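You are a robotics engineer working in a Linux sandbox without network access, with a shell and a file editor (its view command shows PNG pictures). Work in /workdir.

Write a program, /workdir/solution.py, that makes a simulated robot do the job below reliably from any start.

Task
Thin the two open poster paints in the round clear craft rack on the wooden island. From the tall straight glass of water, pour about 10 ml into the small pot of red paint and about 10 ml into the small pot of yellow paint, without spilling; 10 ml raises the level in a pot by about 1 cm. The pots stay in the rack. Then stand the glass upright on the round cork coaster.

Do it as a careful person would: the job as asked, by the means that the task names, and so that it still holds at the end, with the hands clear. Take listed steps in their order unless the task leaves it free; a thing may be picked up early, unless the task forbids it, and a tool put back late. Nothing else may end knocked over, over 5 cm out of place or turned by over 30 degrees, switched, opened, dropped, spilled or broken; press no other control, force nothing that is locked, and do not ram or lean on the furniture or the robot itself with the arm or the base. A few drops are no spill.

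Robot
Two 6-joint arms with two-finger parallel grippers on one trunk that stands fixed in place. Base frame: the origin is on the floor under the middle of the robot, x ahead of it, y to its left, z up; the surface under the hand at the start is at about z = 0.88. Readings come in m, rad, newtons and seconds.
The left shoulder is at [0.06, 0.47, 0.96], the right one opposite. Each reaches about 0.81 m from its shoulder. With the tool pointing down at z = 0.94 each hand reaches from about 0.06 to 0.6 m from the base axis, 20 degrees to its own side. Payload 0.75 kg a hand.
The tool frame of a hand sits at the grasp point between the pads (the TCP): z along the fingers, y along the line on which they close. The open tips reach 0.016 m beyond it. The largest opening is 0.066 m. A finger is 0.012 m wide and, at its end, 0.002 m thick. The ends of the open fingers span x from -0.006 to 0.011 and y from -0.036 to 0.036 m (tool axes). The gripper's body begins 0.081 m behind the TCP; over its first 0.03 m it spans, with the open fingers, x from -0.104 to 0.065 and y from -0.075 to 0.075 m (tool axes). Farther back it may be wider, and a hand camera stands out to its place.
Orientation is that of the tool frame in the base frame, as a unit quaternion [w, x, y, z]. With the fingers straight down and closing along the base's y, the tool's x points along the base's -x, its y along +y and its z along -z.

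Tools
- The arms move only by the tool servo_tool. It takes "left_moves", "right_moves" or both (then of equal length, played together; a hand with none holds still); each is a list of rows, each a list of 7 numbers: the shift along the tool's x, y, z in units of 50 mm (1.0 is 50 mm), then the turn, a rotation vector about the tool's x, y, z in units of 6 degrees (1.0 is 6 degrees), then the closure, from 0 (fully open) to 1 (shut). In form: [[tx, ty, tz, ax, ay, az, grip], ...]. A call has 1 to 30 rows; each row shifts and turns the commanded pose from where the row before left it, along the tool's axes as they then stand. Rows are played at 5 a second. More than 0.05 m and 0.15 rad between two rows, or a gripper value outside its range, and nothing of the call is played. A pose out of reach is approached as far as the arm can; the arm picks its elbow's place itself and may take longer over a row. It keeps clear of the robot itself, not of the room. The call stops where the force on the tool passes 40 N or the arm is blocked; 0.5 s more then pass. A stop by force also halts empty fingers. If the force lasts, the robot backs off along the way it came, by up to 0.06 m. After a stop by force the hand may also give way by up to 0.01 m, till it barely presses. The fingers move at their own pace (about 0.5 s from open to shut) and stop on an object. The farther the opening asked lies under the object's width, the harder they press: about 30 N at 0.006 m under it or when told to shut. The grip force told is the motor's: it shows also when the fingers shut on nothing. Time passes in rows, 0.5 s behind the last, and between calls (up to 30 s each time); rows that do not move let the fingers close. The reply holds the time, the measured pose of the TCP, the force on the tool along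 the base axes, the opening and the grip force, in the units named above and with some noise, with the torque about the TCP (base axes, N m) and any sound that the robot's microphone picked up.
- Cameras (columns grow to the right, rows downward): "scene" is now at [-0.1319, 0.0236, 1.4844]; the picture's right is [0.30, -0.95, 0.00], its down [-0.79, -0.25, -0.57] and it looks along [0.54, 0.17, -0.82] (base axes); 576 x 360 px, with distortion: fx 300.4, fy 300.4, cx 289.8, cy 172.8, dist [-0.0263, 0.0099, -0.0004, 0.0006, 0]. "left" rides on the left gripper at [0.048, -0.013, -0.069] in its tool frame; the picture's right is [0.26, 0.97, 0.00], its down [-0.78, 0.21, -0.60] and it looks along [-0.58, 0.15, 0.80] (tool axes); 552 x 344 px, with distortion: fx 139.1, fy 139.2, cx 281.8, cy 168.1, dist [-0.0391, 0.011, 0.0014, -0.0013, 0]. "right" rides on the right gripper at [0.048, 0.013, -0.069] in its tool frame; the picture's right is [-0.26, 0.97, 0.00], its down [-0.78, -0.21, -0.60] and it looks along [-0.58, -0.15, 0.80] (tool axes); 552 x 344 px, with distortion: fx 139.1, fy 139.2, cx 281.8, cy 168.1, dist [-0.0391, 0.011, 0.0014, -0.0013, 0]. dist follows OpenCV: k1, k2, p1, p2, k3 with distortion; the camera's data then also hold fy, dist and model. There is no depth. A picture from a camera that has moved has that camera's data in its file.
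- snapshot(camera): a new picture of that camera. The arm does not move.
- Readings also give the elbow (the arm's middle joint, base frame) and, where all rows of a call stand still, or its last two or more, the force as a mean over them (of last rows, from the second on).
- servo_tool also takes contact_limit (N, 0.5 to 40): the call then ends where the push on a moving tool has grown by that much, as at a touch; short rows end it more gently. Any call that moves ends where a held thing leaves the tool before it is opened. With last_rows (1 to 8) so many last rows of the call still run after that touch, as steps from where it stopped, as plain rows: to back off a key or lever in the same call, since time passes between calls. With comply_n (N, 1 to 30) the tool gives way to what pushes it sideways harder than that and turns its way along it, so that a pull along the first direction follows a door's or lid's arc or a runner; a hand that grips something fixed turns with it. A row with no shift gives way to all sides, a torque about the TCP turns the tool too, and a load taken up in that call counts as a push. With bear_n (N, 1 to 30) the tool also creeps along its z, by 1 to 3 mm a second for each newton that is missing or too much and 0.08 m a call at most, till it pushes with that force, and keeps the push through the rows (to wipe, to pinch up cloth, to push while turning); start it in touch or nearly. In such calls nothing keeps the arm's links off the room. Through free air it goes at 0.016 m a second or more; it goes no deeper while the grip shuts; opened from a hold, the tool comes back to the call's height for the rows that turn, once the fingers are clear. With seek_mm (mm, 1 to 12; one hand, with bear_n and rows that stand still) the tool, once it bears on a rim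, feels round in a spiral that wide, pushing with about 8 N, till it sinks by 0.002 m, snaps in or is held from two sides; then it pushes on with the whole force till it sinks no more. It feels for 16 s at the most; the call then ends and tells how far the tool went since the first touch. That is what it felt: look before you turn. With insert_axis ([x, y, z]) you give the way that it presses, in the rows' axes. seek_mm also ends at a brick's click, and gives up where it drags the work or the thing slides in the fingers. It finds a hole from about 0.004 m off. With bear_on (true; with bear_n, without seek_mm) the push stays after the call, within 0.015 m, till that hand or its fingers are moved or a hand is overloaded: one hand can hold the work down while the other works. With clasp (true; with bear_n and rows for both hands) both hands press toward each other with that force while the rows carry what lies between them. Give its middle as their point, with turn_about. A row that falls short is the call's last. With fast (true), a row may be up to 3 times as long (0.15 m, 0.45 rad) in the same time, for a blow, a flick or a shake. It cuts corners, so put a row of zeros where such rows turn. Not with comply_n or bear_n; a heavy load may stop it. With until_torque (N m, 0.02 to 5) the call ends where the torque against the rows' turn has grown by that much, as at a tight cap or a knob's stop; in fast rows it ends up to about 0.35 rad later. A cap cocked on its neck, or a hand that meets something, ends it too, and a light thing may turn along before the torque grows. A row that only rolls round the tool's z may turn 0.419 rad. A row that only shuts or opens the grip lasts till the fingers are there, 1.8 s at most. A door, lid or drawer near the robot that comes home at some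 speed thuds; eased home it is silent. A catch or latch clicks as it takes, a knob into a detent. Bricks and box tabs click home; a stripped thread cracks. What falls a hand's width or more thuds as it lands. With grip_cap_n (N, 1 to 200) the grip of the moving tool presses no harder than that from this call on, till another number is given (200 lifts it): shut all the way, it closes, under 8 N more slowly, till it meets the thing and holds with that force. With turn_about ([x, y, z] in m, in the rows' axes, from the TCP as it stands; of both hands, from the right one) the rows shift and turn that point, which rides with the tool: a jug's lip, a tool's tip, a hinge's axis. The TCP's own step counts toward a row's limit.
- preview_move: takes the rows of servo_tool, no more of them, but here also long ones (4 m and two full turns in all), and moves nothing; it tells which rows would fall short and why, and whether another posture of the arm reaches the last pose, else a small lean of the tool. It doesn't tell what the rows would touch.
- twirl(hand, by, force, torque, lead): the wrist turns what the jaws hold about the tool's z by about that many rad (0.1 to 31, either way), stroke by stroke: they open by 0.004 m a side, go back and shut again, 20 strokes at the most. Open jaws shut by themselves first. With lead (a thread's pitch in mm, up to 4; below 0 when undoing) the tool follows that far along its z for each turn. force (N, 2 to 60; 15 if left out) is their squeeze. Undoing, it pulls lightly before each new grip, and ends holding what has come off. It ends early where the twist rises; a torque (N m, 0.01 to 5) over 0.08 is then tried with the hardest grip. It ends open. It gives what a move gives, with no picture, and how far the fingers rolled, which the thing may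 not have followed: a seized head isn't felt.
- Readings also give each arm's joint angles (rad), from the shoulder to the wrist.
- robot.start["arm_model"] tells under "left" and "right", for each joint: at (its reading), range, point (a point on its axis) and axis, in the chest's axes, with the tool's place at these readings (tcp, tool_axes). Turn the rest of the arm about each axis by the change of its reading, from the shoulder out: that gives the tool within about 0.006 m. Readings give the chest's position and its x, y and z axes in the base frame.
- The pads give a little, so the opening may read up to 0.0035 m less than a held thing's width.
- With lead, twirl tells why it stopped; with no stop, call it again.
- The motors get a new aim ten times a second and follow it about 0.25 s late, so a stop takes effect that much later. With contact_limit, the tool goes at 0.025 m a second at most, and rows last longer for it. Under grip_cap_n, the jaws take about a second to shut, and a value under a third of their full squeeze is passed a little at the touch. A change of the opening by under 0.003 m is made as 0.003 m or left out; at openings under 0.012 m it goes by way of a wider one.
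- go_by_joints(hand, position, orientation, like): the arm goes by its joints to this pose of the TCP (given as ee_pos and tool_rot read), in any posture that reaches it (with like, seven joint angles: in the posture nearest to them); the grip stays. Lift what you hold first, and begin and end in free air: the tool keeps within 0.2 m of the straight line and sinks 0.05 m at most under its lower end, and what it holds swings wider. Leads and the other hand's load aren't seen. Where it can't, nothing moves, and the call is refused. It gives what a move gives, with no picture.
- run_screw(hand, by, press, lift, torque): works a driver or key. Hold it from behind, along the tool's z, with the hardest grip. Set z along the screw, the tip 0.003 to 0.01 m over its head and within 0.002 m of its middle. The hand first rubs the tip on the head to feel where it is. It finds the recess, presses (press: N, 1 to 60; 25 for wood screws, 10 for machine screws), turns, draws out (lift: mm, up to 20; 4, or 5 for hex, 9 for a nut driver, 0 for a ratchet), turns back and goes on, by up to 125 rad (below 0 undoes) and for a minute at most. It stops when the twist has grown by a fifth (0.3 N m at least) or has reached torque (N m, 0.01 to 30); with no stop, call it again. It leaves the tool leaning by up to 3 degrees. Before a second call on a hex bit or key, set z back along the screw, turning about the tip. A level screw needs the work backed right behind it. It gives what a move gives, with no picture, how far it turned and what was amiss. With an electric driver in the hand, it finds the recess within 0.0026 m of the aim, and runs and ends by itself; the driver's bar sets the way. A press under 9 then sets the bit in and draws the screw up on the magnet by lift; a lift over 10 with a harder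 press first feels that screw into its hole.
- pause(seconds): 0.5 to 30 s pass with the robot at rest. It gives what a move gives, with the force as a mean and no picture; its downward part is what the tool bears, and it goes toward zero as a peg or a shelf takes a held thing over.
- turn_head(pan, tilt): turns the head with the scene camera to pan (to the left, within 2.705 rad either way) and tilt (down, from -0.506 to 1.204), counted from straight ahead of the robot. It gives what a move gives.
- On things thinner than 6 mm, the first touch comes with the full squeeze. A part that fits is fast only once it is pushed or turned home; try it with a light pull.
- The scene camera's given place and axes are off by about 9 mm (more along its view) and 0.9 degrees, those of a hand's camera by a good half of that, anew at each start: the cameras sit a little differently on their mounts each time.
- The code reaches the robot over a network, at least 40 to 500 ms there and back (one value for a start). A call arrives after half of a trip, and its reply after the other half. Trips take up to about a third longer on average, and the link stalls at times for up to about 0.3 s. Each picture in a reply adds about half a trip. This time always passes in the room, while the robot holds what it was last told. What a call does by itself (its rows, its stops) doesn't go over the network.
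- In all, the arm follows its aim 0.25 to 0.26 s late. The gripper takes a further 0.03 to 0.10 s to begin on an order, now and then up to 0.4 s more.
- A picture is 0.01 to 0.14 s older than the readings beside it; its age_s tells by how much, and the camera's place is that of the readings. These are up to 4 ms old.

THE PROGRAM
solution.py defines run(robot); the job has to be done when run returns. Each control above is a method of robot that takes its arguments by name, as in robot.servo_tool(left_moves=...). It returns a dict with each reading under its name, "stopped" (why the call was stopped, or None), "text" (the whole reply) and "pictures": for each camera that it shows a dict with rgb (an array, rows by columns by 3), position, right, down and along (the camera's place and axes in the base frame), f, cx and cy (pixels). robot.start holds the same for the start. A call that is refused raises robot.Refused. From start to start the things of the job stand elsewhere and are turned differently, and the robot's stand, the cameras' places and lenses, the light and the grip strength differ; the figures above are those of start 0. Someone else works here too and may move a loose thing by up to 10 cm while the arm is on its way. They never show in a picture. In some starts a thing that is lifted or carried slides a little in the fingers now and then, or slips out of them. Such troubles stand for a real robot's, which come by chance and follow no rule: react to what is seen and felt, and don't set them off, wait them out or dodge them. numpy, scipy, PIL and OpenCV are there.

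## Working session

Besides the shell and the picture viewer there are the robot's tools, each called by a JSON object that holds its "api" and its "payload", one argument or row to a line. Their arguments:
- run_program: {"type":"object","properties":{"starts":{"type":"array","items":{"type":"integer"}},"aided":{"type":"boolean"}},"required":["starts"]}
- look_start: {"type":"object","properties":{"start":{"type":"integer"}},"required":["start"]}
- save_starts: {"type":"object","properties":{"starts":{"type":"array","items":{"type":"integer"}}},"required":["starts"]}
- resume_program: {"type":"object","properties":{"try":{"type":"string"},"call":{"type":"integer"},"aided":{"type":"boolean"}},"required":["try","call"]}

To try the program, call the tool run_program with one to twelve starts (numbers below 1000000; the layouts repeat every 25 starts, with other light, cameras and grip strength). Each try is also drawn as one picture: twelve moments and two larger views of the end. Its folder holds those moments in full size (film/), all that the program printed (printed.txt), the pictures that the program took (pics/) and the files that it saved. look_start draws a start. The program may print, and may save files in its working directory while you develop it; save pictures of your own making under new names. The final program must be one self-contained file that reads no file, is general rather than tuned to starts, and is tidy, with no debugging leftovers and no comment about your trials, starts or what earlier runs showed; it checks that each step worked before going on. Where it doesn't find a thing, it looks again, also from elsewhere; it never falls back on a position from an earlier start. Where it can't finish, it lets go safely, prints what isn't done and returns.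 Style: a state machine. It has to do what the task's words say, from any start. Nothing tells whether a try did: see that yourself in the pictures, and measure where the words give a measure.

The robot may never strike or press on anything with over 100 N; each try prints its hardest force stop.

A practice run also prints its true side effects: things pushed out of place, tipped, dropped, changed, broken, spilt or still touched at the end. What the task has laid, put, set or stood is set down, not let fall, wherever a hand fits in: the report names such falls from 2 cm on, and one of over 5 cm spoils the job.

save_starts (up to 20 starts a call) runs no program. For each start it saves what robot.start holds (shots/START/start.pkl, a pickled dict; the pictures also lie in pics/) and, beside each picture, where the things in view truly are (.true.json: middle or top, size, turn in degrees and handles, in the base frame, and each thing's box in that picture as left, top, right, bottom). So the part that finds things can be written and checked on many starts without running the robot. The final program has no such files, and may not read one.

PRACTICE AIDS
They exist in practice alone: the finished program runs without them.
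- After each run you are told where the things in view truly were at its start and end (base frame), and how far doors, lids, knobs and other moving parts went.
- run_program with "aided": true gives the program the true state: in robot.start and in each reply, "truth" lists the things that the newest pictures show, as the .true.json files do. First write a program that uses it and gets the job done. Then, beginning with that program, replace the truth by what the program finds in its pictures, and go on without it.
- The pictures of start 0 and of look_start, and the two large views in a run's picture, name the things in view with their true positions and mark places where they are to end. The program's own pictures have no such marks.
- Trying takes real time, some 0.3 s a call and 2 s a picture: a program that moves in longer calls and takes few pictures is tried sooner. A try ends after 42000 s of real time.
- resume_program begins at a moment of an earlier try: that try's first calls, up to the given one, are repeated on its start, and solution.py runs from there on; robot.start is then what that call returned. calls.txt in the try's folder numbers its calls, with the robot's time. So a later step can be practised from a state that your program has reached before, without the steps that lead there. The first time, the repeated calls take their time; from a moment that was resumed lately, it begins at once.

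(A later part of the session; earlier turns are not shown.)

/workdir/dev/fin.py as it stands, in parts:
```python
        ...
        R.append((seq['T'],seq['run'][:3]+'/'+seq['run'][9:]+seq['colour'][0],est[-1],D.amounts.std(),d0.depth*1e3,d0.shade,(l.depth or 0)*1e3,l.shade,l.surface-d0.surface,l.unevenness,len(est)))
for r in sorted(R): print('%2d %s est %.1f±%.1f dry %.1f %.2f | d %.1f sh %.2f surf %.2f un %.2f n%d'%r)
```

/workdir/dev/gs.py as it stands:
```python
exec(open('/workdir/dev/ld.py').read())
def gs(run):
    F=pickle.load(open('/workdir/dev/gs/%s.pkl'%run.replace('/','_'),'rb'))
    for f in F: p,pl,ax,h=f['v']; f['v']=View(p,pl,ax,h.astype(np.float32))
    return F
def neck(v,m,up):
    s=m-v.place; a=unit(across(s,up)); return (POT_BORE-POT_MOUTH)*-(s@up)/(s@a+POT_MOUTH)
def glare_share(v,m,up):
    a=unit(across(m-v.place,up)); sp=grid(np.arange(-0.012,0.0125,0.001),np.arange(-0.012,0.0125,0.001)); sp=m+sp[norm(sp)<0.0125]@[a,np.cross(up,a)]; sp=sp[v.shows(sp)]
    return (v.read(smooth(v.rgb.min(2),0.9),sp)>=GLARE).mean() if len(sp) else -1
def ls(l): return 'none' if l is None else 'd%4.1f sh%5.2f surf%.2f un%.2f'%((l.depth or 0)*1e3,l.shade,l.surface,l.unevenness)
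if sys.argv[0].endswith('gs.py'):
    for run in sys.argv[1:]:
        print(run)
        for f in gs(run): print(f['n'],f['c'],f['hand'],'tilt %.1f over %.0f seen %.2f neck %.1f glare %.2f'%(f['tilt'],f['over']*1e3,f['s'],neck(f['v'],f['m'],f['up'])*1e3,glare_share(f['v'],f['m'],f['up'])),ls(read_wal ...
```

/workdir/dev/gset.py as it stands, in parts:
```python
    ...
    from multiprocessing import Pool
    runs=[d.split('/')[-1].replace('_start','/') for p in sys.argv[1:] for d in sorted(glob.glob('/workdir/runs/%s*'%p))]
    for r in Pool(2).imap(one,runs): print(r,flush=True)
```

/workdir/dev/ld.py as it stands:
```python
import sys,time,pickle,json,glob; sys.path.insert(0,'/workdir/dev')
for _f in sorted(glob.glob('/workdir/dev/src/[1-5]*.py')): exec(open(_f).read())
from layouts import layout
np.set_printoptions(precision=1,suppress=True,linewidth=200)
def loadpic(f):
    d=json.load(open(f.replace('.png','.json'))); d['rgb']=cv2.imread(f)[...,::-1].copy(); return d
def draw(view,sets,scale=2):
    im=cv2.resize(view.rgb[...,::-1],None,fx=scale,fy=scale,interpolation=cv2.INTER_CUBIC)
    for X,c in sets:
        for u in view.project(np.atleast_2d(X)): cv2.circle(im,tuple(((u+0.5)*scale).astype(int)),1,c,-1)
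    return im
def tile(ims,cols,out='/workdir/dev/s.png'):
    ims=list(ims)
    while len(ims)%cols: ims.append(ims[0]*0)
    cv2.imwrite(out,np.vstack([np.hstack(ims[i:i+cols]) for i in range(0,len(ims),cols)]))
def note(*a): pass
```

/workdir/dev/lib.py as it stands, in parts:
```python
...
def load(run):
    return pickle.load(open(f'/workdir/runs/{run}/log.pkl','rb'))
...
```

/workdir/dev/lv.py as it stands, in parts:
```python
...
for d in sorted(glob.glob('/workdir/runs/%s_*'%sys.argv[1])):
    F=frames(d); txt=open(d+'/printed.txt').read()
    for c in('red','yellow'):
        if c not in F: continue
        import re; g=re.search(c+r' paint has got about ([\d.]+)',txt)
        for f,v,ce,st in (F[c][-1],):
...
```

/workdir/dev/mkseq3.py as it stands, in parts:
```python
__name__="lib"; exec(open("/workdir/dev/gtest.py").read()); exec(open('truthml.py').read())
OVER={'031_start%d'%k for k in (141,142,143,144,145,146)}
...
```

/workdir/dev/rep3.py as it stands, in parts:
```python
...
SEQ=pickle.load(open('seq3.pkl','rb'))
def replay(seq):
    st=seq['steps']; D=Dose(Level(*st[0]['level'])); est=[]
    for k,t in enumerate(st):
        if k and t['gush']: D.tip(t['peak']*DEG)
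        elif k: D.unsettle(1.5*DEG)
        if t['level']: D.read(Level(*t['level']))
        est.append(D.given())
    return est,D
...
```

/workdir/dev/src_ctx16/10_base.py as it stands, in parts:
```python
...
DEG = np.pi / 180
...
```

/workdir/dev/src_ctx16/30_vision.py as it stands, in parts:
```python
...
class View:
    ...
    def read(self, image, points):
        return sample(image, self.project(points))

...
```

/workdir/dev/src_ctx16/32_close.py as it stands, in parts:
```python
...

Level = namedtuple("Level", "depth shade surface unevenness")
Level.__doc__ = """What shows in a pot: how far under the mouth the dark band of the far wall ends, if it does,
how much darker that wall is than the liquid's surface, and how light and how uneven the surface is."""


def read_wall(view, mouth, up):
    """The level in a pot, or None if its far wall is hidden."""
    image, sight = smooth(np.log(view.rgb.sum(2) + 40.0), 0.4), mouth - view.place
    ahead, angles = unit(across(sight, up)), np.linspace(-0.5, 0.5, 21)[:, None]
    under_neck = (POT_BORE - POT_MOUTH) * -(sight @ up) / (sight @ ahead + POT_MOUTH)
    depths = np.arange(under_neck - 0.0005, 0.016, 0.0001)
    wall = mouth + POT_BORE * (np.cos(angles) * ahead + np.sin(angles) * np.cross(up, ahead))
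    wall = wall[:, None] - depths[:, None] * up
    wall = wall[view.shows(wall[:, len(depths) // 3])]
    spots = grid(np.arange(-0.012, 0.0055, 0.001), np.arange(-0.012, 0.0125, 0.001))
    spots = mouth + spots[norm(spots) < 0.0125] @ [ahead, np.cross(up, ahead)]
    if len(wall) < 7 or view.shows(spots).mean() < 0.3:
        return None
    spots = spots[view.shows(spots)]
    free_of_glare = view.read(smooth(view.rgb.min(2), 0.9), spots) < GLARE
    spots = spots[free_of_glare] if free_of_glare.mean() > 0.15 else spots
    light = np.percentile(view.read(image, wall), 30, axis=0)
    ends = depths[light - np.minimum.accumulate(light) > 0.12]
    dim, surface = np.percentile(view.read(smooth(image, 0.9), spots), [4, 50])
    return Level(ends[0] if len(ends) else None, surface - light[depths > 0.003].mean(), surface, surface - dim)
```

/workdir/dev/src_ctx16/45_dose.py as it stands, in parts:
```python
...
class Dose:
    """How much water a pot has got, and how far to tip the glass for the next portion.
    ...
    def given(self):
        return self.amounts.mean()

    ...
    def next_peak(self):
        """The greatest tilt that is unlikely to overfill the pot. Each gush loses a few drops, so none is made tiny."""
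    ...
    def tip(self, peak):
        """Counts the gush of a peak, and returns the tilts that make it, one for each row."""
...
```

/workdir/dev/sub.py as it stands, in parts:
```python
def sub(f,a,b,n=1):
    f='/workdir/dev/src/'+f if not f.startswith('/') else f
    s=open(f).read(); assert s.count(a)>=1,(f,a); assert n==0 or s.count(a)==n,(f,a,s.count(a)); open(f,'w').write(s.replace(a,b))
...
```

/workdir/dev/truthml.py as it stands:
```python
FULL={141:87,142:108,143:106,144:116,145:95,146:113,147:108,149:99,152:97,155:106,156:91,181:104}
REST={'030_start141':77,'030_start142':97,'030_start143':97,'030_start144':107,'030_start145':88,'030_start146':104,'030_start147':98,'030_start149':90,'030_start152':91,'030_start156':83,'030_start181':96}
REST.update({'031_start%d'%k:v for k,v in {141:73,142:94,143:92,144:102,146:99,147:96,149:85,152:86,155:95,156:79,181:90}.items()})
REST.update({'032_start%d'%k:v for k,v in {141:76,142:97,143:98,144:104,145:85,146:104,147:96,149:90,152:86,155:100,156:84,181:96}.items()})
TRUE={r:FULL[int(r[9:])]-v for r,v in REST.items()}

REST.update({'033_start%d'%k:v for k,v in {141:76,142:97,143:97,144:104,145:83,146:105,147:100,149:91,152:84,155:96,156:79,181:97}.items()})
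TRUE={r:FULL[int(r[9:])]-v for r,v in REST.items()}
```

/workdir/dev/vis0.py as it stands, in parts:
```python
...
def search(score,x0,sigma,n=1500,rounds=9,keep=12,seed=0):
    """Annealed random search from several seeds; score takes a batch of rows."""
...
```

```bash
cd /workdir/dev; df -h . | tail -1; cat > gl3.py <<'E'
exec(open('/workdir/dev/gs.py').read())
import re,os
exec(open('truthml.py').read())
def runs(*pre): return [f[3:-4].replace('_','/') for p in pre for f in sorted(glob.glob('gs/%s*.pkl'%p))]
def gauge(run):
    F=gs(run); out={}
    for f in F:
        if f['tilt']>63.6 and f['over']<0.036: out.setdefault(f['c'],[]).append(f)
    return out
if sys.argv[0].endswith('gl3.py'):
  for run in runs(*sys.argv[1:]):
    txt=open('/workdir/runs/'+run.replace('/','_start')+'/printed.txt').read()
    for c,G in gauge(run).items():
        g=re.search(c+r' paint has got about ([\d.]+)',txt); L=[read_wall(f['v'],f['m'],f['up']) for f in G]
        gl=[glare_share(f['v'],f['m'],f['up']) for f in G]
        print(run,c[0],g and g.group(1),'T',TRUE.get(run.replace('/','_start')),'neck %.1f gl %.2f/%.2f'%(neck(G[-1]['v'],G[-1]['m'],G[-1]['up'])*1e3,gl[0],max(gl)),' '.join('x' if l is None else '%.1f/%02d'%((l.depth or 0)*1e3,100*l.shade) for l in L[-6:]))
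E
python gl3.py 032 033 034 035 036 037 038 039
```

```text
/dev/vda        252G   14G   68G  17% /
032/141 r 8.9 T 11 neck 2.3 gl 0.00/0.00 10.2/61 9.2/66 7.0/56 5.4/47 5.9/27 3.8/14
032/142 r 10.2 T 11 neck 2.6 gl 0.00/0.00 10.4/64 8.9/63 6.4/35 4.3/16 3.3/03 0.0/00
032/143 y 7.6 T 8 neck 2.6 gl 0.00/0.00 12.0/71 12.3/71 8.2/67 7.1/60 5.5/19 4.3/09
032/144 y 8.3 T 12 neck 2.8 gl 0.00/0.00 11.8/89 11.8/90 11.3/87 7.4/74 5.8/38 3.2/00
032/145 y 9.2 T 10 neck 2.5 gl 0.00/0.01 9.7/76 9.1/70 7.9/65 6.5/52 4.9/30 0.0/01
032/146 r 6.4 T 9 neck 2.9 gl 0.00/0.00 10.4/63 10.4/64 10.2/82 8.7/81 4.8/57 4.2/36
032/147 r 11.2 T 12 neck 2.4 gl 0.00/0.00 10.4/64 10.2/62 9.6/67 4.7/45 3.9/08 0.0/01
032/149 r 10.3 T 9 neck 3.0 gl 0.00/0.00 9.9/60 8.8/71 5.5/54 6.1/33 6.3/30 0.0/00
032/152 r 9.4 T 11 neck 3.2 gl 0.00/0.00 9.7/85 7.8/76 5.6/62 4.9/46 4.9/23 4.9/10
032/155 y 5.4 T 6 neck 2.9 gl 0.00/0.00 12.5/92 10.8/92 10.9/91 9.2/92 8.1/86 6.6/76
032/156 y 7.5 T 7 neck 2.7 gl 0.00/0.00 10.8/76 8.6/71 8.7/69 6.6/55 6.1/49 7.1/42
032/181 y 7.7 T 8 neck 2.9 gl 0.00/0.01 9.8/77 9.2/76 7.4/34 6.0/23 5.1/12 3.8/03
033/141 y 10.5 T 11 neck 3.0 gl 0.00/0.00 7.7/69 7.3/69 6.6/60 6.1/58 4.6/04 0.0/03
033/142 y 10.0 T 11 neck 2.9 gl 0.00/0.00 11.8/73 9.3/73 7.6/63 6.5/48 6.4/38 4.4/16
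033/143 r 10.3 T 9 neck 2.6 gl 0.00/0.00 9.7/61 9.7/62 6.2/52 5.6/41 2.8/01 2.7/00
033/144 r 12.7 T 12 neck 2.6 gl 0.00/0.00 8.1/62 7.6/62 6.9/66 4.7/52 4.1/20 0.0/00
033/145 r 10.1 T 12 neck 3.2 gl 0.00/0.02 7.7/80 4.7/15 4.3/10 3.1/02 0.0/00 0.0/00
033/146 y 9.3 T 8 neck 2.3 gl 0.00/0.00 8.2/62 7.0/58 6.8/53 6.1/48 3.9/38 5.7/07
033/147 y 9.2 T 8 neck 2.6 gl 0.00/0.00 6.8/53 4.1/39 4.0/31 3.9/31 4.1/31 4.1/25
033/149 y 9.5 T 8 neck 2.6 gl 0.00/0.00 10.5/49 10.5/49 10.3/47 7.5/39 5.1/27 4.5/22
033/152 y 10.7 T 13 neck 2.2 gl 0.00/0.00 10.5/69 9.3/64 7.8/59 6.5/47 5.5/36 0.0/00
033/155 r 10.1 T 10 neck 2.9 gl 0.00/0.00 9.9/72 8.3/69 5.7/55 5.0/46 3.1/31 5.0/13
033/156 r 9.3 T 12 neck 2.8 gl 0.00/0.01 10.1/61 10.2/60 9.7/72 8.9/74 3.9/03 0.0/00
033/181 r 9.1 T 7 neck 2.9 gl 0.00/0.01 7.7/75 6.9/69 5.7/56 5.8/47 6.5/33 5.9/34
034/200 r 10.0 T None neck 2.9 gl 0.00/0.00 10.0/59 8.5/73 8.5/72 6.7/67 4.9/37 0.0/01
034/200 y 10.5 T None neck 2.2 gl 0.00/0.03 10.4/65 10.1/69 8.3/59 5.9/10 4.8/04 0.0/01
034/201 r 10.5 T None neck 2.5 gl 0.00/0.00 10.6/70 9.0/57 6.0/54 4.5/39 3.1/29 2.7/07
034/201 y 9.2 T None neck 2.5 gl 0.00/0.01 7.0/53 8.4/57 7.2/53 6.4/13 5.5/04 5.4/06
034/203 r 12.7 T None neck 2.5 gl 0.00/0.00 8.7/64 8.3/58 8.2/72 6.3/61 4.6/35 0.0/02
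034/203 y 9.7 T None neck 2.4 gl 0.00/0.00 10.6/77 10.0/73 6.4/32 4.9/18 3.7/07 3.7/02
034/204 r 9.2 T None neck 2.6 gl 0.00/0.00 10.0/67 9.2/72 9.1/73 7.6/71 5.3/27 4.3/17
034/204 y 9.3 T None neck 2.3 gl 0.00/0.01 9.7/72 10.2/75 9.9/75 6.8/14 5.7/09 5.1/04
034/205 r 9.5 T None neck 2.3 gl 0.00/0.01 10.4/66 9.4/63 9.0/64 7.3/57 5.8/49 4.4/12
034/205 y 11.1 T None neck 2.0 gl 0.00/0.00 11.0/64 9.6/63 8.6/57 6.5/47 4.8/27 3.4/01
034/206 r 9.1 T None neck 3.3 gl 0.00/0.00 9.4/84 9.3/84 5.5/65 5.8/21 4.7/11 0.0/01
034/206 y 10.6 T None neck 2.6 gl 0.00/0.00 8.9/74 7.7/66 7.0/61 5.3/53 5.4/07 0.0/04
034/207 r 12.8 T None neck 2.6 gl 0.00/0.00 9.7/73 9.8/71 7.2/69 5.2/22 2.8/02 0.0/02
034/207 y 9.5 T None neck 3.0 gl 0.00/0.01 12.1/84 12.4/85 7.1/69 6.1/60 5.3/43 4.0/03
034/208 r 11.1 T None neck 2.5 gl 0.00/0.05 10.3/82 8.1/74 5.0/53 3.7/04 4.0/10 0.0/00
034/208 y 11.5 T None neck 2.2 gl 0.00/0.00 10.8/76 11.1/77 7.7/71 6.0/59 5.6/31 2.9/01
034/209 r 9.1 T None neck 2.8 gl 0.00/0.02 7.0/66 6.4/61 5.5/44 5.9/28 5.7/28 5.9/28
034/209 y 9.3 T None neck 2.7 gl 0.00/0.00 9.9/75 7.7/63 5.3/46 3.8/38 3.7/41 3.0/01
034/211 r 10.2 T None neck 2.6 gl 0.00/0.00 7.2/64 5.6/49 4.8/47 5.1/26 2.8/29 0.0/00
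034/211 y 10.4 T None neck 2.7 gl 0.00/0.02 10.1/75 9.4/75 8.5/23 4.4/08 3.4/00 0.0/00
035/212 r 9.3 T None neck 3.1 gl 0.00/0.04 5.1/04 6.8/46 0.0/00 6.0/37 6.0/38 0.0/00
035/212 y 11.1 T None neck 3.2 gl 0.13/0.15 10.2/93 8.7/90 5.4/68 6.5/52 6.7/38 3.9/10
035/213 r 10.5 T None neck 2.5 gl 0.00/0.00 4.8/45 3.1/31 3.4/34 3.5/34 2.8/00 0.0/00
035/213 y 10.0 T None neck 2.6 gl 0.00/0.00 11.2/70 10.7/74 8.3/67 5.2/51 4.8/40 4.0/14
035/214 r 10.1 T None neck 2.8 gl 0.00/0.00 9.6/71 7.9/71 6.8/64 5.2/51 6.3/32 5.9/15
035/214 y 10.5 T None neck 2.6 gl 0.00/0.00 10.0/84 9.2/82 8.4/81 6.2/67 4.1/40 2.9/13
035/215 r 10.1 T None neck 2.5 gl 0.00/0.00 9.8/66 8.5/65 5.5/55 4.7/45 4.1/04 0.0/02
035/215 y 10.6 T None neck 2.5 gl 0.00/0.00 9.7/73 9.2/76 7.5/69 5.9/53 5.8/35 3.5/08
035/216 r 10.0 T None neck 2.9 gl 0.00/0.00 7.4/69 5.9/61 5.1/54 4.2/41 5.6/27 5.3/17
035/216 y 9.3 T None neck 2.0 gl 0.00/0.02 7.4/22 5.8/10 5.0/05 4.1/04 4.0/03 4.4/02
035/217 r 10.2 T None neck 3.6 gl 0.00/0.00 9.7/73 8.3/83 5.6/68 4.9/45 5.3/30 14.0/03
035/217 y 9.2 T None neck 3.0 gl 0.00/0.00 10.0/82 7.8/38 5.9/24 4.3/09 3.8/05 3.3/01
035/218 r 9.8 T None neck 3.7 gl 0.00/0.05 10.5/79 7.1/70 7.2/02 5.9/00 4.9/55 0.0/00
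035/218 y 9.4 T None neck 3.0 gl 0.01/0.04 12.6/88 9.5/32 7.9/42 6.2/30 4.4/10 4.0/04
035/219 r 9.6 T None neck 2.4 gl 0.00/0.00 10.0/73 7.7/67 7.0/65 5.7/21 3.9/05 0.0/02
035/219 y 9.4 T None neck 2.4 gl 0.00/0.00 8.3/68 7.3/66 6.6/34 4.9/20 3.9/08 3.3/01
035/220 r 10.4 T None neck 2.6 gl 0.00/0.00 5.7/62 5.1/58 3.9/47 3.2/36 4.3/25 3.2/09
035/220 y 10.3 T None neck 2.5 gl 0.00/0.02 10.6/80 9.3/76 8.4/73 6.4/58 5.3/47 4.3/16
035/221 r 10.4 T None neck 2.7 gl 0.00/0.00 10.7/65 10.1/72 9.0/69 5.6/56 4.8/22 4.4/07
035/221 y 10.4 T None neck 2.8 gl 0.00/0.00 10.4/79 9.9/78 6.0/25 3.9/05 3.4/01 0.0/00
035/222 r 10.4 T None neck 2.5 gl 0.00/0.02 7.9/66 5.7/54 4.7/48 2.9/28 3.3/30 5.5/06
035/222 y 10.6 T None neck 2.5 gl 0.00/0.00 6.2/46 4.6/06 4.6/05 2.9/01 2.8/00 0.0/00
035/223 r 9.8 T None neck 3.0 gl 0.00/0.02 10.2/75 8.3/80 6.2/30 5.4/12 0.0/00 0.0/00
035/223 y 10.9 T None neck 2.5 gl 0.00/0.03 7.6/61 7.0/52 6.3/11 5.4/05 5.8/04 0.0/03
037/212 r 9.2 T None neck 2.6 gl 0.00/0.00 9.8/79 9.7/80 9.5/82 7.0/77 4.6/57 4.0/23
037/212 y None T None neck 4.0 gl 0.47/0.63 12.7/85 12.6/84 11.0/93 10.3/91 7.5/86 7.0/55
037/216 r 10.1 T None neck 3.3 gl 0.00/0.00 11.0/73 10.8/71 9.5/73 4.5/13 0.0/01
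037/216 y 8.9 T None neck 2.1 gl 0.00/0.00 11.6/67 11.7/65 10.7/63 7.8/59 7.6/57 3.7/22
038/143 r 10.0 T None neck 2.5 gl 0.00/0.00 10.4/65 5.0/51 6.6/34 3.0/26 5.1/27 5.2/09
038/143 y 9.5 T None neck 2.4 gl 0.00/0.00 10.3/67 5.5/48 5.2/54 5.0/50 4.3/42 4.1/30
038/147 r 9.9 T None neck 3.1 gl 0.00/0.11 5.2/54 4.8/47 4.6/12 4.6/10 3.5/03 0.0/02
038/147 y 8.9 T None neck 2.5 gl 0.00/0.00 11.4/78 10.3/83 5.3/21 3.3/02 3.8/24 3.5/02
038/149 r 10.0 T None neck 3.4 gl 0.00/0.00 9.6/62 9.6/62 8.6/74 6.3/60 6.1/33 4.6/05
038/149 y 9.0 T None neck 2.7 gl 0.00/0.00 10.6/49 10.5/55 8.3/44 4.6/21 4.2/16 4.0/15
038/212 r 9.5 T None neck 3.0 gl 0.00/0.06 9.6/82 8.6/88 3.1/02 5.0/70 3.8/06 0.0/00
038/212 y 10.7 T None neck 3.2 gl 0.00/0.19 3.7/03 5.5/49 5.4/51 5.6/49 3.8/00 0.0/00
039/224 r 9.0 T None neck 2.8 gl 0.00/0.00 10.1/58 9.0/71 7.8/66 4.5/51 4.2/35 4.4/20
039/224 y 8.9 T None neck 2.7 gl 0.00/0.00 10.3/47 10.5/47 9.9/50 9.4/50 4.5/19 4.7/00
039/225 r 9.0 T None neck 2.8 gl 0.00/0.01 9.7/70 6.6/59 4.2/37 3.6/37 3.2/31 3.1/00
039/225 y 9.6 T None neck 2.6 gl 0.00/0.00 11.8/78 11.2/78 9.7/70 4.7/41 4.5/34 4.2/20
039/226 r 9.4 T None neck 2.8 gl 0.00/0.00 9.8/58 9.4/77 6.9/67 4.6/45 5.2/27 5.8/22
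039/226 y 9.1 T None neck 2.6 gl 0.00/0.00 11.6/73 11.7/74 10.4/74 4.9/19 3.5/04 2.8/00
039/227 r 10.3 T None neck 2.8 gl 0.00/0.00 10.6/64 9.3/71 5.1/45 3.5/00 2.8/00 0.0/00
039/227 y 16.0 T None neck 2.8 gl 0.48/0.77 9.2/43 9.1/37 8.9/118 6.2/97 0.0/34 0.0/01
039/228 r 9.6 T None neck 3.1 gl 0.00/0.00 10.6/58 10.5/60 9.4/77 6.5/30 4.3/04 0.0/00
039/228 y 8.9 T None neck 2.9 gl 0.00/0.00 12.0/89 10.3/87 10.4/88 5.9/70 5.3/47 6.2/35
039/229 r 10.6 T None neck 2.5 gl 0.00/0.00 9.7/67 9.5/66 10.0/67 7.7/67 3.4/08 2.8/01
039/229 y 9.1 T None neck 2.7 gl 0.00/0.00 12.4/82 11.5/81 8.2/78 5.7/65 5.0/50 5.8/39
039/230 r 10.1 T None neck 3.0 gl 0.00/0.00 10.2/58 10.2/58 10.2/59 10.3/77 5.6/58 4.5/08
039/230 y 9.3 T None neck 2.1 gl 0.00/0.00 11.9/71 11.7/73 9.9/69 7.1/36 5.2/15 3.8/02
039/231 r 10.1 T None neck 2.7 gl 0.00/0.01 4.8/48 5.4/41 7.8/37 6.8/32 6.8/28 0.0/00
039/231 y 8.9 T None neck 2.3 gl 0.00/0.00 11.7/76 11.5/77 11.6/76 9.2/70 4.4/12 3.1/02
039/232 r 12.0 T None neck 2.4 gl 0.00/0.01 8.2/72 4.9/55 3.6/07 3.5/08 2.6/01 0.0/00
039/232 y 9.1 T None neck 2.3 gl 0.00/0.01 10.5/38 10.3/76 8.0/71 6.5/16 4.7/04 5.1/08
039/233 r 9.1 T None neck 2.6 gl 0.00/0.00 10.5/75 10.7/76 10.7/78 10.6/79 9.5/49 3.7/11
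039/233 y 9.1 T None neck 2.6 gl 0.00/0.01 10.2/86 9.6/83 10.1/84 7.6/21 6.4/12 5.1/05
039/234 r 9.3 T None neck 3.2 gl 0.00/0.00 9.6/81 9.5/84 8.9/73 8.9/87 6.5/79 4.0/21
039/234 y 10.5 T None neck 3.3 gl 0.06/0.06 11.4/78 11.6/78 10.2/84 5.2/18 4.2/04 0.0/01
039/235 r 9.2 T None neck 2.7 gl 0.00/0.00 9.2/70 8.6/71 6.3/62 5.0/40 6.4/33 5.7/26
039/235 y 9.1 T None neck 2.5 gl 0.00/0.00 7.5/62 7.5/58 6.4/52 5.6/47 4.5/27 5.0/03
```

```bash
cd /workdir/dev; cat > rep5.py <<'E'
exec(open('/workdir/dev/gl3.py').read())
for spec in sys.argv[1:]:
    run,c=spec.split(':'); c={'r':'red','y':'yellow'}[c]; D=None; print(spec)
    for f in gauge(run)[c]:
        l=read_wall(f['v'],f['m'],f['up']); D=D or Dose(l); D.read(l); g=D.given(); sd=D.amounts.std(); pk=D.next_peak(); a=D.amounts.copy(); D.tip(pk)
        print('  ',f['n'],ls(l),'tilt %.1f given %.1f+-%.1f next peak %.1f expects %.1f'%(f['tilt'],g,sd,pk/DEG,(D.amounts-a).mean()))
E
python rep5.py 039/232:r 039/227:y 039/227:r; sed -n '/def roll/,/def relax/p' src/50_arm.py
```

```text
039/232:r
   51 d10.7 sh 0.71 surf5.47 un0.83 tilt 64.5 given 0.0+-0.0 next peak 72.3 expects 0.3
   53 d10.8 sh 0.70 surf5.43 un0.82 tilt 65.0 given 0.0+-0.1 next peak 74.1 expects 0.2
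   56 d10.8 sh 0.70 surf5.54 un0.84 tilt 65.7 given 0.0+-0.1 next peak 75.9 expects 0.4
   58 d10.9 sh 0.69 surf5.44 un0.81 tilt 65.5 given 0.0+-0.2 next peak 77.7 expects 0.5
   61 d10.9 sh 0.70 surf5.46 un0.82 tilt 64.8 given 0.0+-0.2 next peak 79.5 expects 0.7
   63 d 8.2 sh 0.73 surf5.62 un0.69 tilt 65.2 given 2.1+-0.8 next peak 80.4 expects 2.9
   66 d 4.9 sh 0.56 surf5.74 un0.46 tilt 65.5 given 6.2+-0.7 next peak 80.4 expects 2.4
   68 d 3.6 sh 0.07 surf5.57 un0.01 tilt 65.8 given 7.6+-0.9 next peak 80.0 expects 1.1
   71 d 3.5 sh 0.08 surf5.60 un0.02 tilt 65.5 given 8.0+-1.2 next peak 80.4 expects 1.2
   73 d 2.6 sh 0.02 surf5.57 un0.02 tilt 65.0 given 8.5+-1.2 next peak 80.6 expects 1.1
   76 d 0.0 sh 0.01 surf5.63 un0.02 tilt 65.2 given 11.4+-2.4 next peak 80.6 expects 1.2
039/227:y
   154 d 9.5 sh 0.37 surf5.91 un0.18 tilt 63.9 given 0.0+-0.0 next peak 72.3 expects 0.3
   157 d 9.4 sh 0.44 surf5.86 un0.33 tilt 66.5 given 0.0+-0.1 next peak 74.1 expects 0.2
   160 d 9.3 sh 0.41 surf5.91 un0.26 tilt 66.7 given 0.0+-0.2 next peak 75.9 expects 0.5
   162 d 9.4 sh 0.41 surf5.90 un0.34 tilt 68.3 given 0.0+-0.2 next peak 77.7 expects 0.5
   164 d 9.5 sh 0.43 surf6.00 un0.35 tilt 67.2 given 0.1+-0.2 next peak 79.5 expects 0.8
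   166 d11.4 sh 1.16 surf6.65 un0.46 tilt 67.3 given 0.4+-0.8 next peak 81.3 expects 1.9
   168 d 8.1 sh 0.42 surf5.99 un0.39 tilt 67.3 given 1.3+-0.8 next peak 82.6 expects 3.0
   171 d 9.2 sh 0.43 surf5.91 un0.35 tilt 67.5 given 2.0+-1.5 next peak 83.8 expects 3.0
   176 d 9.1 sh 0.38 surf5.91 un0.34 tilt 68.1 given 0.9+-1.4 next peak 85.5 expects 2.5
   178 d 8.9 sh 1.18 surf6.63 un0.75 tilt 67.3 given 0.8+-1.2 next peak 87.3 expects 2.7
   181 d 6.2 sh 0.98 surf6.64 un0.20 tilt 66.8 given 4.4+-1.9 next peak 86.7 expects 1.8
   183 d 0.0 sh 0.34 surf6.65 un0.11 tilt 67.1 given 6.0+-2.4 next peak 86.5 expects 1.2
   284 d 0.0 sh 0.01 surf6.23 un0.04 tilt 63.8 given 14.6+-2.5 next peak 86.4 expects 1.2
039/227:r
   49 d10.7 sh 0.64 surf5.71 un0.52 tilt 65.1 given 0.0+-0.0 next peak 72.3 expects 0.3
   52 d10.5 sh 0.65 surf5.72 un0.46 tilt 65.3 given 0.0+-0.1 next peak 74.1 expects 0.2
   54 d10.5 sh 0.65 surf5.71 un0.51 tilt 65.5 given 0.0+-0.2 next peak 75.9 expects 0.5
   57 d10.6 sh 0.65 surf5.69 un0.56 tilt 65.4 given 0.0+-0.2 next peak 77.7 expects 0.6
   59 d 9.3 sh 0.72 surf5.83 un0.55 tilt 65.6 given 1.0+-0.6 next peak 79.2 expects 2.9
   62 d 5.1 sh 0.45 surf5.85 un0.29 tilt 65.7 given 6.4+-0.8 next peak 78.9 expects 2.3
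   64 d 3.5 sh 0.01 surf5.65 un0.01 tilt 65.5 given 8.3+-0.9 next peak 78.5 expects 1.2
   67 d 2.8 sh 0.00 surf5.63 un0.01 tilt 65.9 given 8.7+-0.9 next peak 78.8 expects 1.2
   69 d 0.0 sh 0.00 surf5.66 un0.01 tilt 65.5 given 10.4+-1.4 next peak 78.8 expects 1.1
    def roll(self, angles):
        """Turns the last joint alone through angles, one for each row, counted from its aim."""
        self.play(self.aim + np.outer(angles, [0, 0, 0, 0, 0, SIDE[self.hand]]))

    def relax(self):
```

```bash
cd /workdir/dev; python rep3.py; cat > e16.py <<'E'
exec(open('sub.py').read())
sub(C,'''Level = namedtuple("Level", "depth shade surface unevenness")
Level.__doc__ = """What shows in a pot: how far under the mouth the dark band of the far wall ends, if it does,
how much darker that wall is than the liquid's surface, and how light and how uneven the surface is."""
''','''Level = namedtuple("Level", "depth shade surface unevenness glare")
Level.__doc__ = """What shows in a pot: how far under the mouth the dark band of the far wall ends, if there is one,
how much darker that wall is than the liquid's surface, how light and how uneven the surface is,
and what share of it a lamp's reflection covers."""
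''')
sub(C,'''    return Level(ends[0] if len(ends) else None, surface - light[depths > 0.003].mean(), surface, surface - dim)
''','''    shade = surface - light[depths > 0.003].mean()
    banded = len(ends) and (ends[0] > under_neck + 0.0005 or shade > 0.05)
    return Level(ends[0] if banded else None, shade, surface, surface - dim, 1 - free_of_glare.mean())
''')
E
python e16.py; cp seq3.pkl seq3_ctx15.pkl; time python mkseq3.py; python rep3.py; for v in 2.3 2.7 3.1; do sed -i "s/room - 0.2, 0.5, [0-9.]*)/room - 0.2, 0.5, $v)/" src/45_dose.py; echo $v; python rep3.py | tail -1; done
```

```text
030_start141 red 10 [ 0.1  2.7  4.3  4.8  5.2  4.9  9.2 11.4]
030_start145 red 7 [1.1 6.3 8.4]
030_start146 red 9 [0.4 4.3 6.5 7.3]
030_start149 red 9 [1.3 2.2 4.1 5.6 6.6 7.6]
031_start149 yellow 14 [ 1.4  2.2  4.   7.5 10.  12.2]
031_start152 yellow 11 [0.  2.2 3.9 5.8 6.9 8.1 9.5]
031_start181 yellow 14 [ 4.3  8.3  9.   9.   9.2  8.9  8.3  8.6 10.4]
032_start146 red 9 [1.3 5.6 7.6]
033_start145 red 12 [ 0.   0.2  2.1  2.5  4.6  5.6  7.   9.  10. ]
033_start152 yellow 13 [ 0.1  0.9  1.4  1.9  2.9  4.5  6.2  7.6 10.4]
033_start156 red 12 [0.  0.1 0.3 1.2 6.7 9.4]
41 bias 0.34 sd 1.17 own 0.94 red 0.19 yellow 0.53; without overflows 0.22 1.05
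124 hidden 0
030_start141 red 10 [ 0.1  2.7  4.3  4.8  5.2  4.9  9.2 11.4]
030_start144 red 9 [ 2.1  6.5  9.1 11.1]
030_start145 red 7 [ 1.1  8.6 10.3]
030_start146 red 9 [0.4 4.3 6.5 7.3]
030_start149 red 9 [1.3 2.2 4.1 5.6 6.6 7.6]
031_start149 yellow 14 [ 1.4  2.2  4.   7.5 10.  12.2]
031_start152 yellow 11 [0.  2.2 3.9 5.8 6.9 8.1 9.5]
031_start181 yellow 14 [ 4.3  8.3  9.   9.   9.2  8.9  8.3 10.8 12.3]
032_start146 red 9 [1.3 5.6 7.6]
033_start143 red 9 [ 0.7  1.1  4.5  6.3  9.7 11.6]
033_start152 yellow 13 [ 0.1  0.9  1.4  1.9  2.9  4.5  6.2  7.6 10.4]
033_start156 red 12 [0.  0.1 0.3 1.2 6.7 9.4]
41 bias 0.13 sd 1.25 own 1.02 red -0.08 yellow 0.39; without overflows 0.04 1.23
2.3
41 bias 0.25 sd 1.24 own 1.01 red 0.06 yellow 0.49; without overflows 0.16 1.20
2.7
41 bias 0.35 sd 1.25 own 1.01 red 0.18 yellow 0.58; without overflows 0.25 1.18
3.1
41 bias 0.42 sd 1.23 own 1.02 red 0.27 yellow 0.61; without overflows 0.32 1.17
real	0m16.332s
user	0m13.409s
sys	0m2.472s
```

```bash
cd /workdir/dev; sed -i "s/room - 0.2, 0.5, [0-9.]*)/room - 0.2, 0.5, 2.5)/" src/45_dose.py; cat > q1.py <<'E'
exec(open('/workdir/dev/rep3.py').read())
OLD={(s['run'],s['colour']):s for s in pickle.load(open('seq3_ctx15.pkl','rb'))}
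for s in SEQ:
    if s['T']:
        o=OLD[s['run'],s['colour']]; est,_=replay(s)
        if any((a['level'][0] is None)!=(b['level'][0] is None) for a,b in zip(s['steps'],o['steps'])) or any(a['level'][0] is None for a in s['steps'][:-1]):
            print(s['run'],s['colour'],'T',s['T'],'dry %.1f'%(s['steps'][0]['level'][0]*1e3),' '.join('%.1f:%.1f%s/%02d=%.1f'%(a['peak'],(b['level'][0] or 0)*1e3,'*' if a['level'][0] is None else '',a['level'][1]*100,e) for a,b,e in list(zip(s['steps'],o['steps'],est))[-6:]))
E
python q1.py; OMP_NUM_THREADS=1 python gset.py 030_start145 030_start144 031_start181; python gs.py 030/145 030/144; python seqv.py 260 6 030/145:r 030/144:r
```

```text
030_start144 red T 9 dry 10.6 72.7:10.6/63=0.0 74.9:10.8/61=0.0 77.1:8.1/71=2.1 77.8:4.0/11=6.5 77.0:3.1*/03=8.6 77.2:0.0*/01=10.4
030_start145 red T 7 dry 9.1 70.5:9.1/76=0.0 72.7:9.3/74=0.0 74.9:9.2/73=0.0 77.1:7.7/75=1.1 78.0:3.0*/01=7.9 77.4:0.0*/00=9.6
031_start181 yellow T 14 dry 10.9 76.2:4.3/31=9.0 76.9:4.0/29=9.2 77.6:3.9/33=8.9 78.3:4.2/35=8.6 79.0:2.4*/00=10.1 79.1:0.0*/00=11.4
032_start144 yellow T 12 dry 10.9 70.5:10.9/86=0.0 72.7:11.3/88=0.0 74.9:10.5/84=0.1 77.0:6.9/72=4.1 76.9:5.5/33=8.3 76.9:2.9*/-1=11.7
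033_start143 red T 9 dry 10.7 75.9:9.8/61=0.7 76.7:9.8/62=1.1 77.6:6.3/51=4.5 77.6:5.7/41=6.3 77.8:2.9*/01=9.2 77.9:0.0*/00=11.1
033_start145 red T 12 dry 9.4 79.3:7.7/80=2.5 80.0:4.7/15=4.6 80.1:4.0/11=5.6 80.7:3.2*/02=8.0 80.7:0.0*/00=9.8 80.3:0.0*/00=10.8
('030/145', 9)
('030/144', 11)
('031/181', 15)
030/145
45 red right tilt 65.7 over 35 seen 0.57 neck 3.5 glare 0.00 d 8.4 sh 0.61 surf5.59 un0.50
48 red right tilt 64.4 over 29 seen 0.54 neck 3.7 glare 0.00 d 8.6 sh 0.76 surf5.74 un0.47
51 red right tilt 63.6 over 16 seen 0.69 neck 3.1 glare 0.00 d 9.8 sh 0.75 surf5.56 un0.52
55 red right tilt 67.4 over 18 seen 0.60 neck 3.0 glare 0.00 d 9.2 sh 0.76 surf5.54 un0.50
57 red right tilt 67.5 over 18 seen 0.63 neck 3.0 glare 0.00 d 9.4 sh 0.74 surf5.61 un0.49
60 red right tilt 67.8 over 19 seen 0.62 neck 3.0 glare 0.00 d 9.4 sh 0.74 surf5.50 un0.54
62 red right tilt 67.8 over 19 seen 0.49 neck 3.0 glare 0.00 d 7.9 sh 0.75 surf5.67 un0.46
65 red right tilt 67.9 over 19 seen 0.33 neck 3.1 glare 0.04 d 0.0 sh 0.01 surf5.45 un0.07
71 red right tilt 67.4 over 18 seen 0.32 neck 3.0 glare 0.02 d 0.0 sh 0.00 surf5.45 un0.06
030/144
42 red right tilt 62.9 over 42 seen 0.69 neck 3.8 glare 0.00 d10.1 sh 0.62 surf5.59 un0.36
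44 red right tilt 62.0 over 26 seen 0.61 neck 3.2 glare 0.00 d10.1 sh 0.63 surf5.55 un0.40
48 red right tilt 62.2 over 13 seen 0.64 neck 2.8 glare 0.00 d10.4 sh 0.64 surf5.47 un0.48
51 red right tilt 62.4 over 17 seen 0.66 neck 2.9 glare 0.00 d10.5 sh 0.63 surf5.54 un0.40
55 red right tilt 65.4 over 18 seen 0.59 neck 2.8 glare 0.00 d10.6 sh 0.64 surf5.50 un0.40
57 red right tilt 66.0 over 17 seen 0.61 neck 2.7 glare 0.00 d10.6 sh 0.64 surf5.48 un0.40
60 red right tilt 65.7 over 17 seen 0.59 neck 2.8 glare 0.00 d10.9 sh 0.62 surf5.51 un0.43
62 red right tilt 65.6 over 18 seen 0.61 neck 2.8 glare 0.00 d 8.1 sh 0.71 surf5.71 un0.46
65 red right tilt 65.6 over 17 seen 0.42 neck 2.9 glare 0.00 d 4.2 sh 0.13 surf5.54 un0.03
67 red right tilt 65.8 over 18 seen 0.34 neck 2.9 glare 0.00 d 0.0 sh 0.05 surf5.47 un0.03
70 red right tilt 66.0 over 21 seen 0.30 neck 2.9 glare 0.00 d 0.0 sh 0.02 surf5.40 un0.03
20
```

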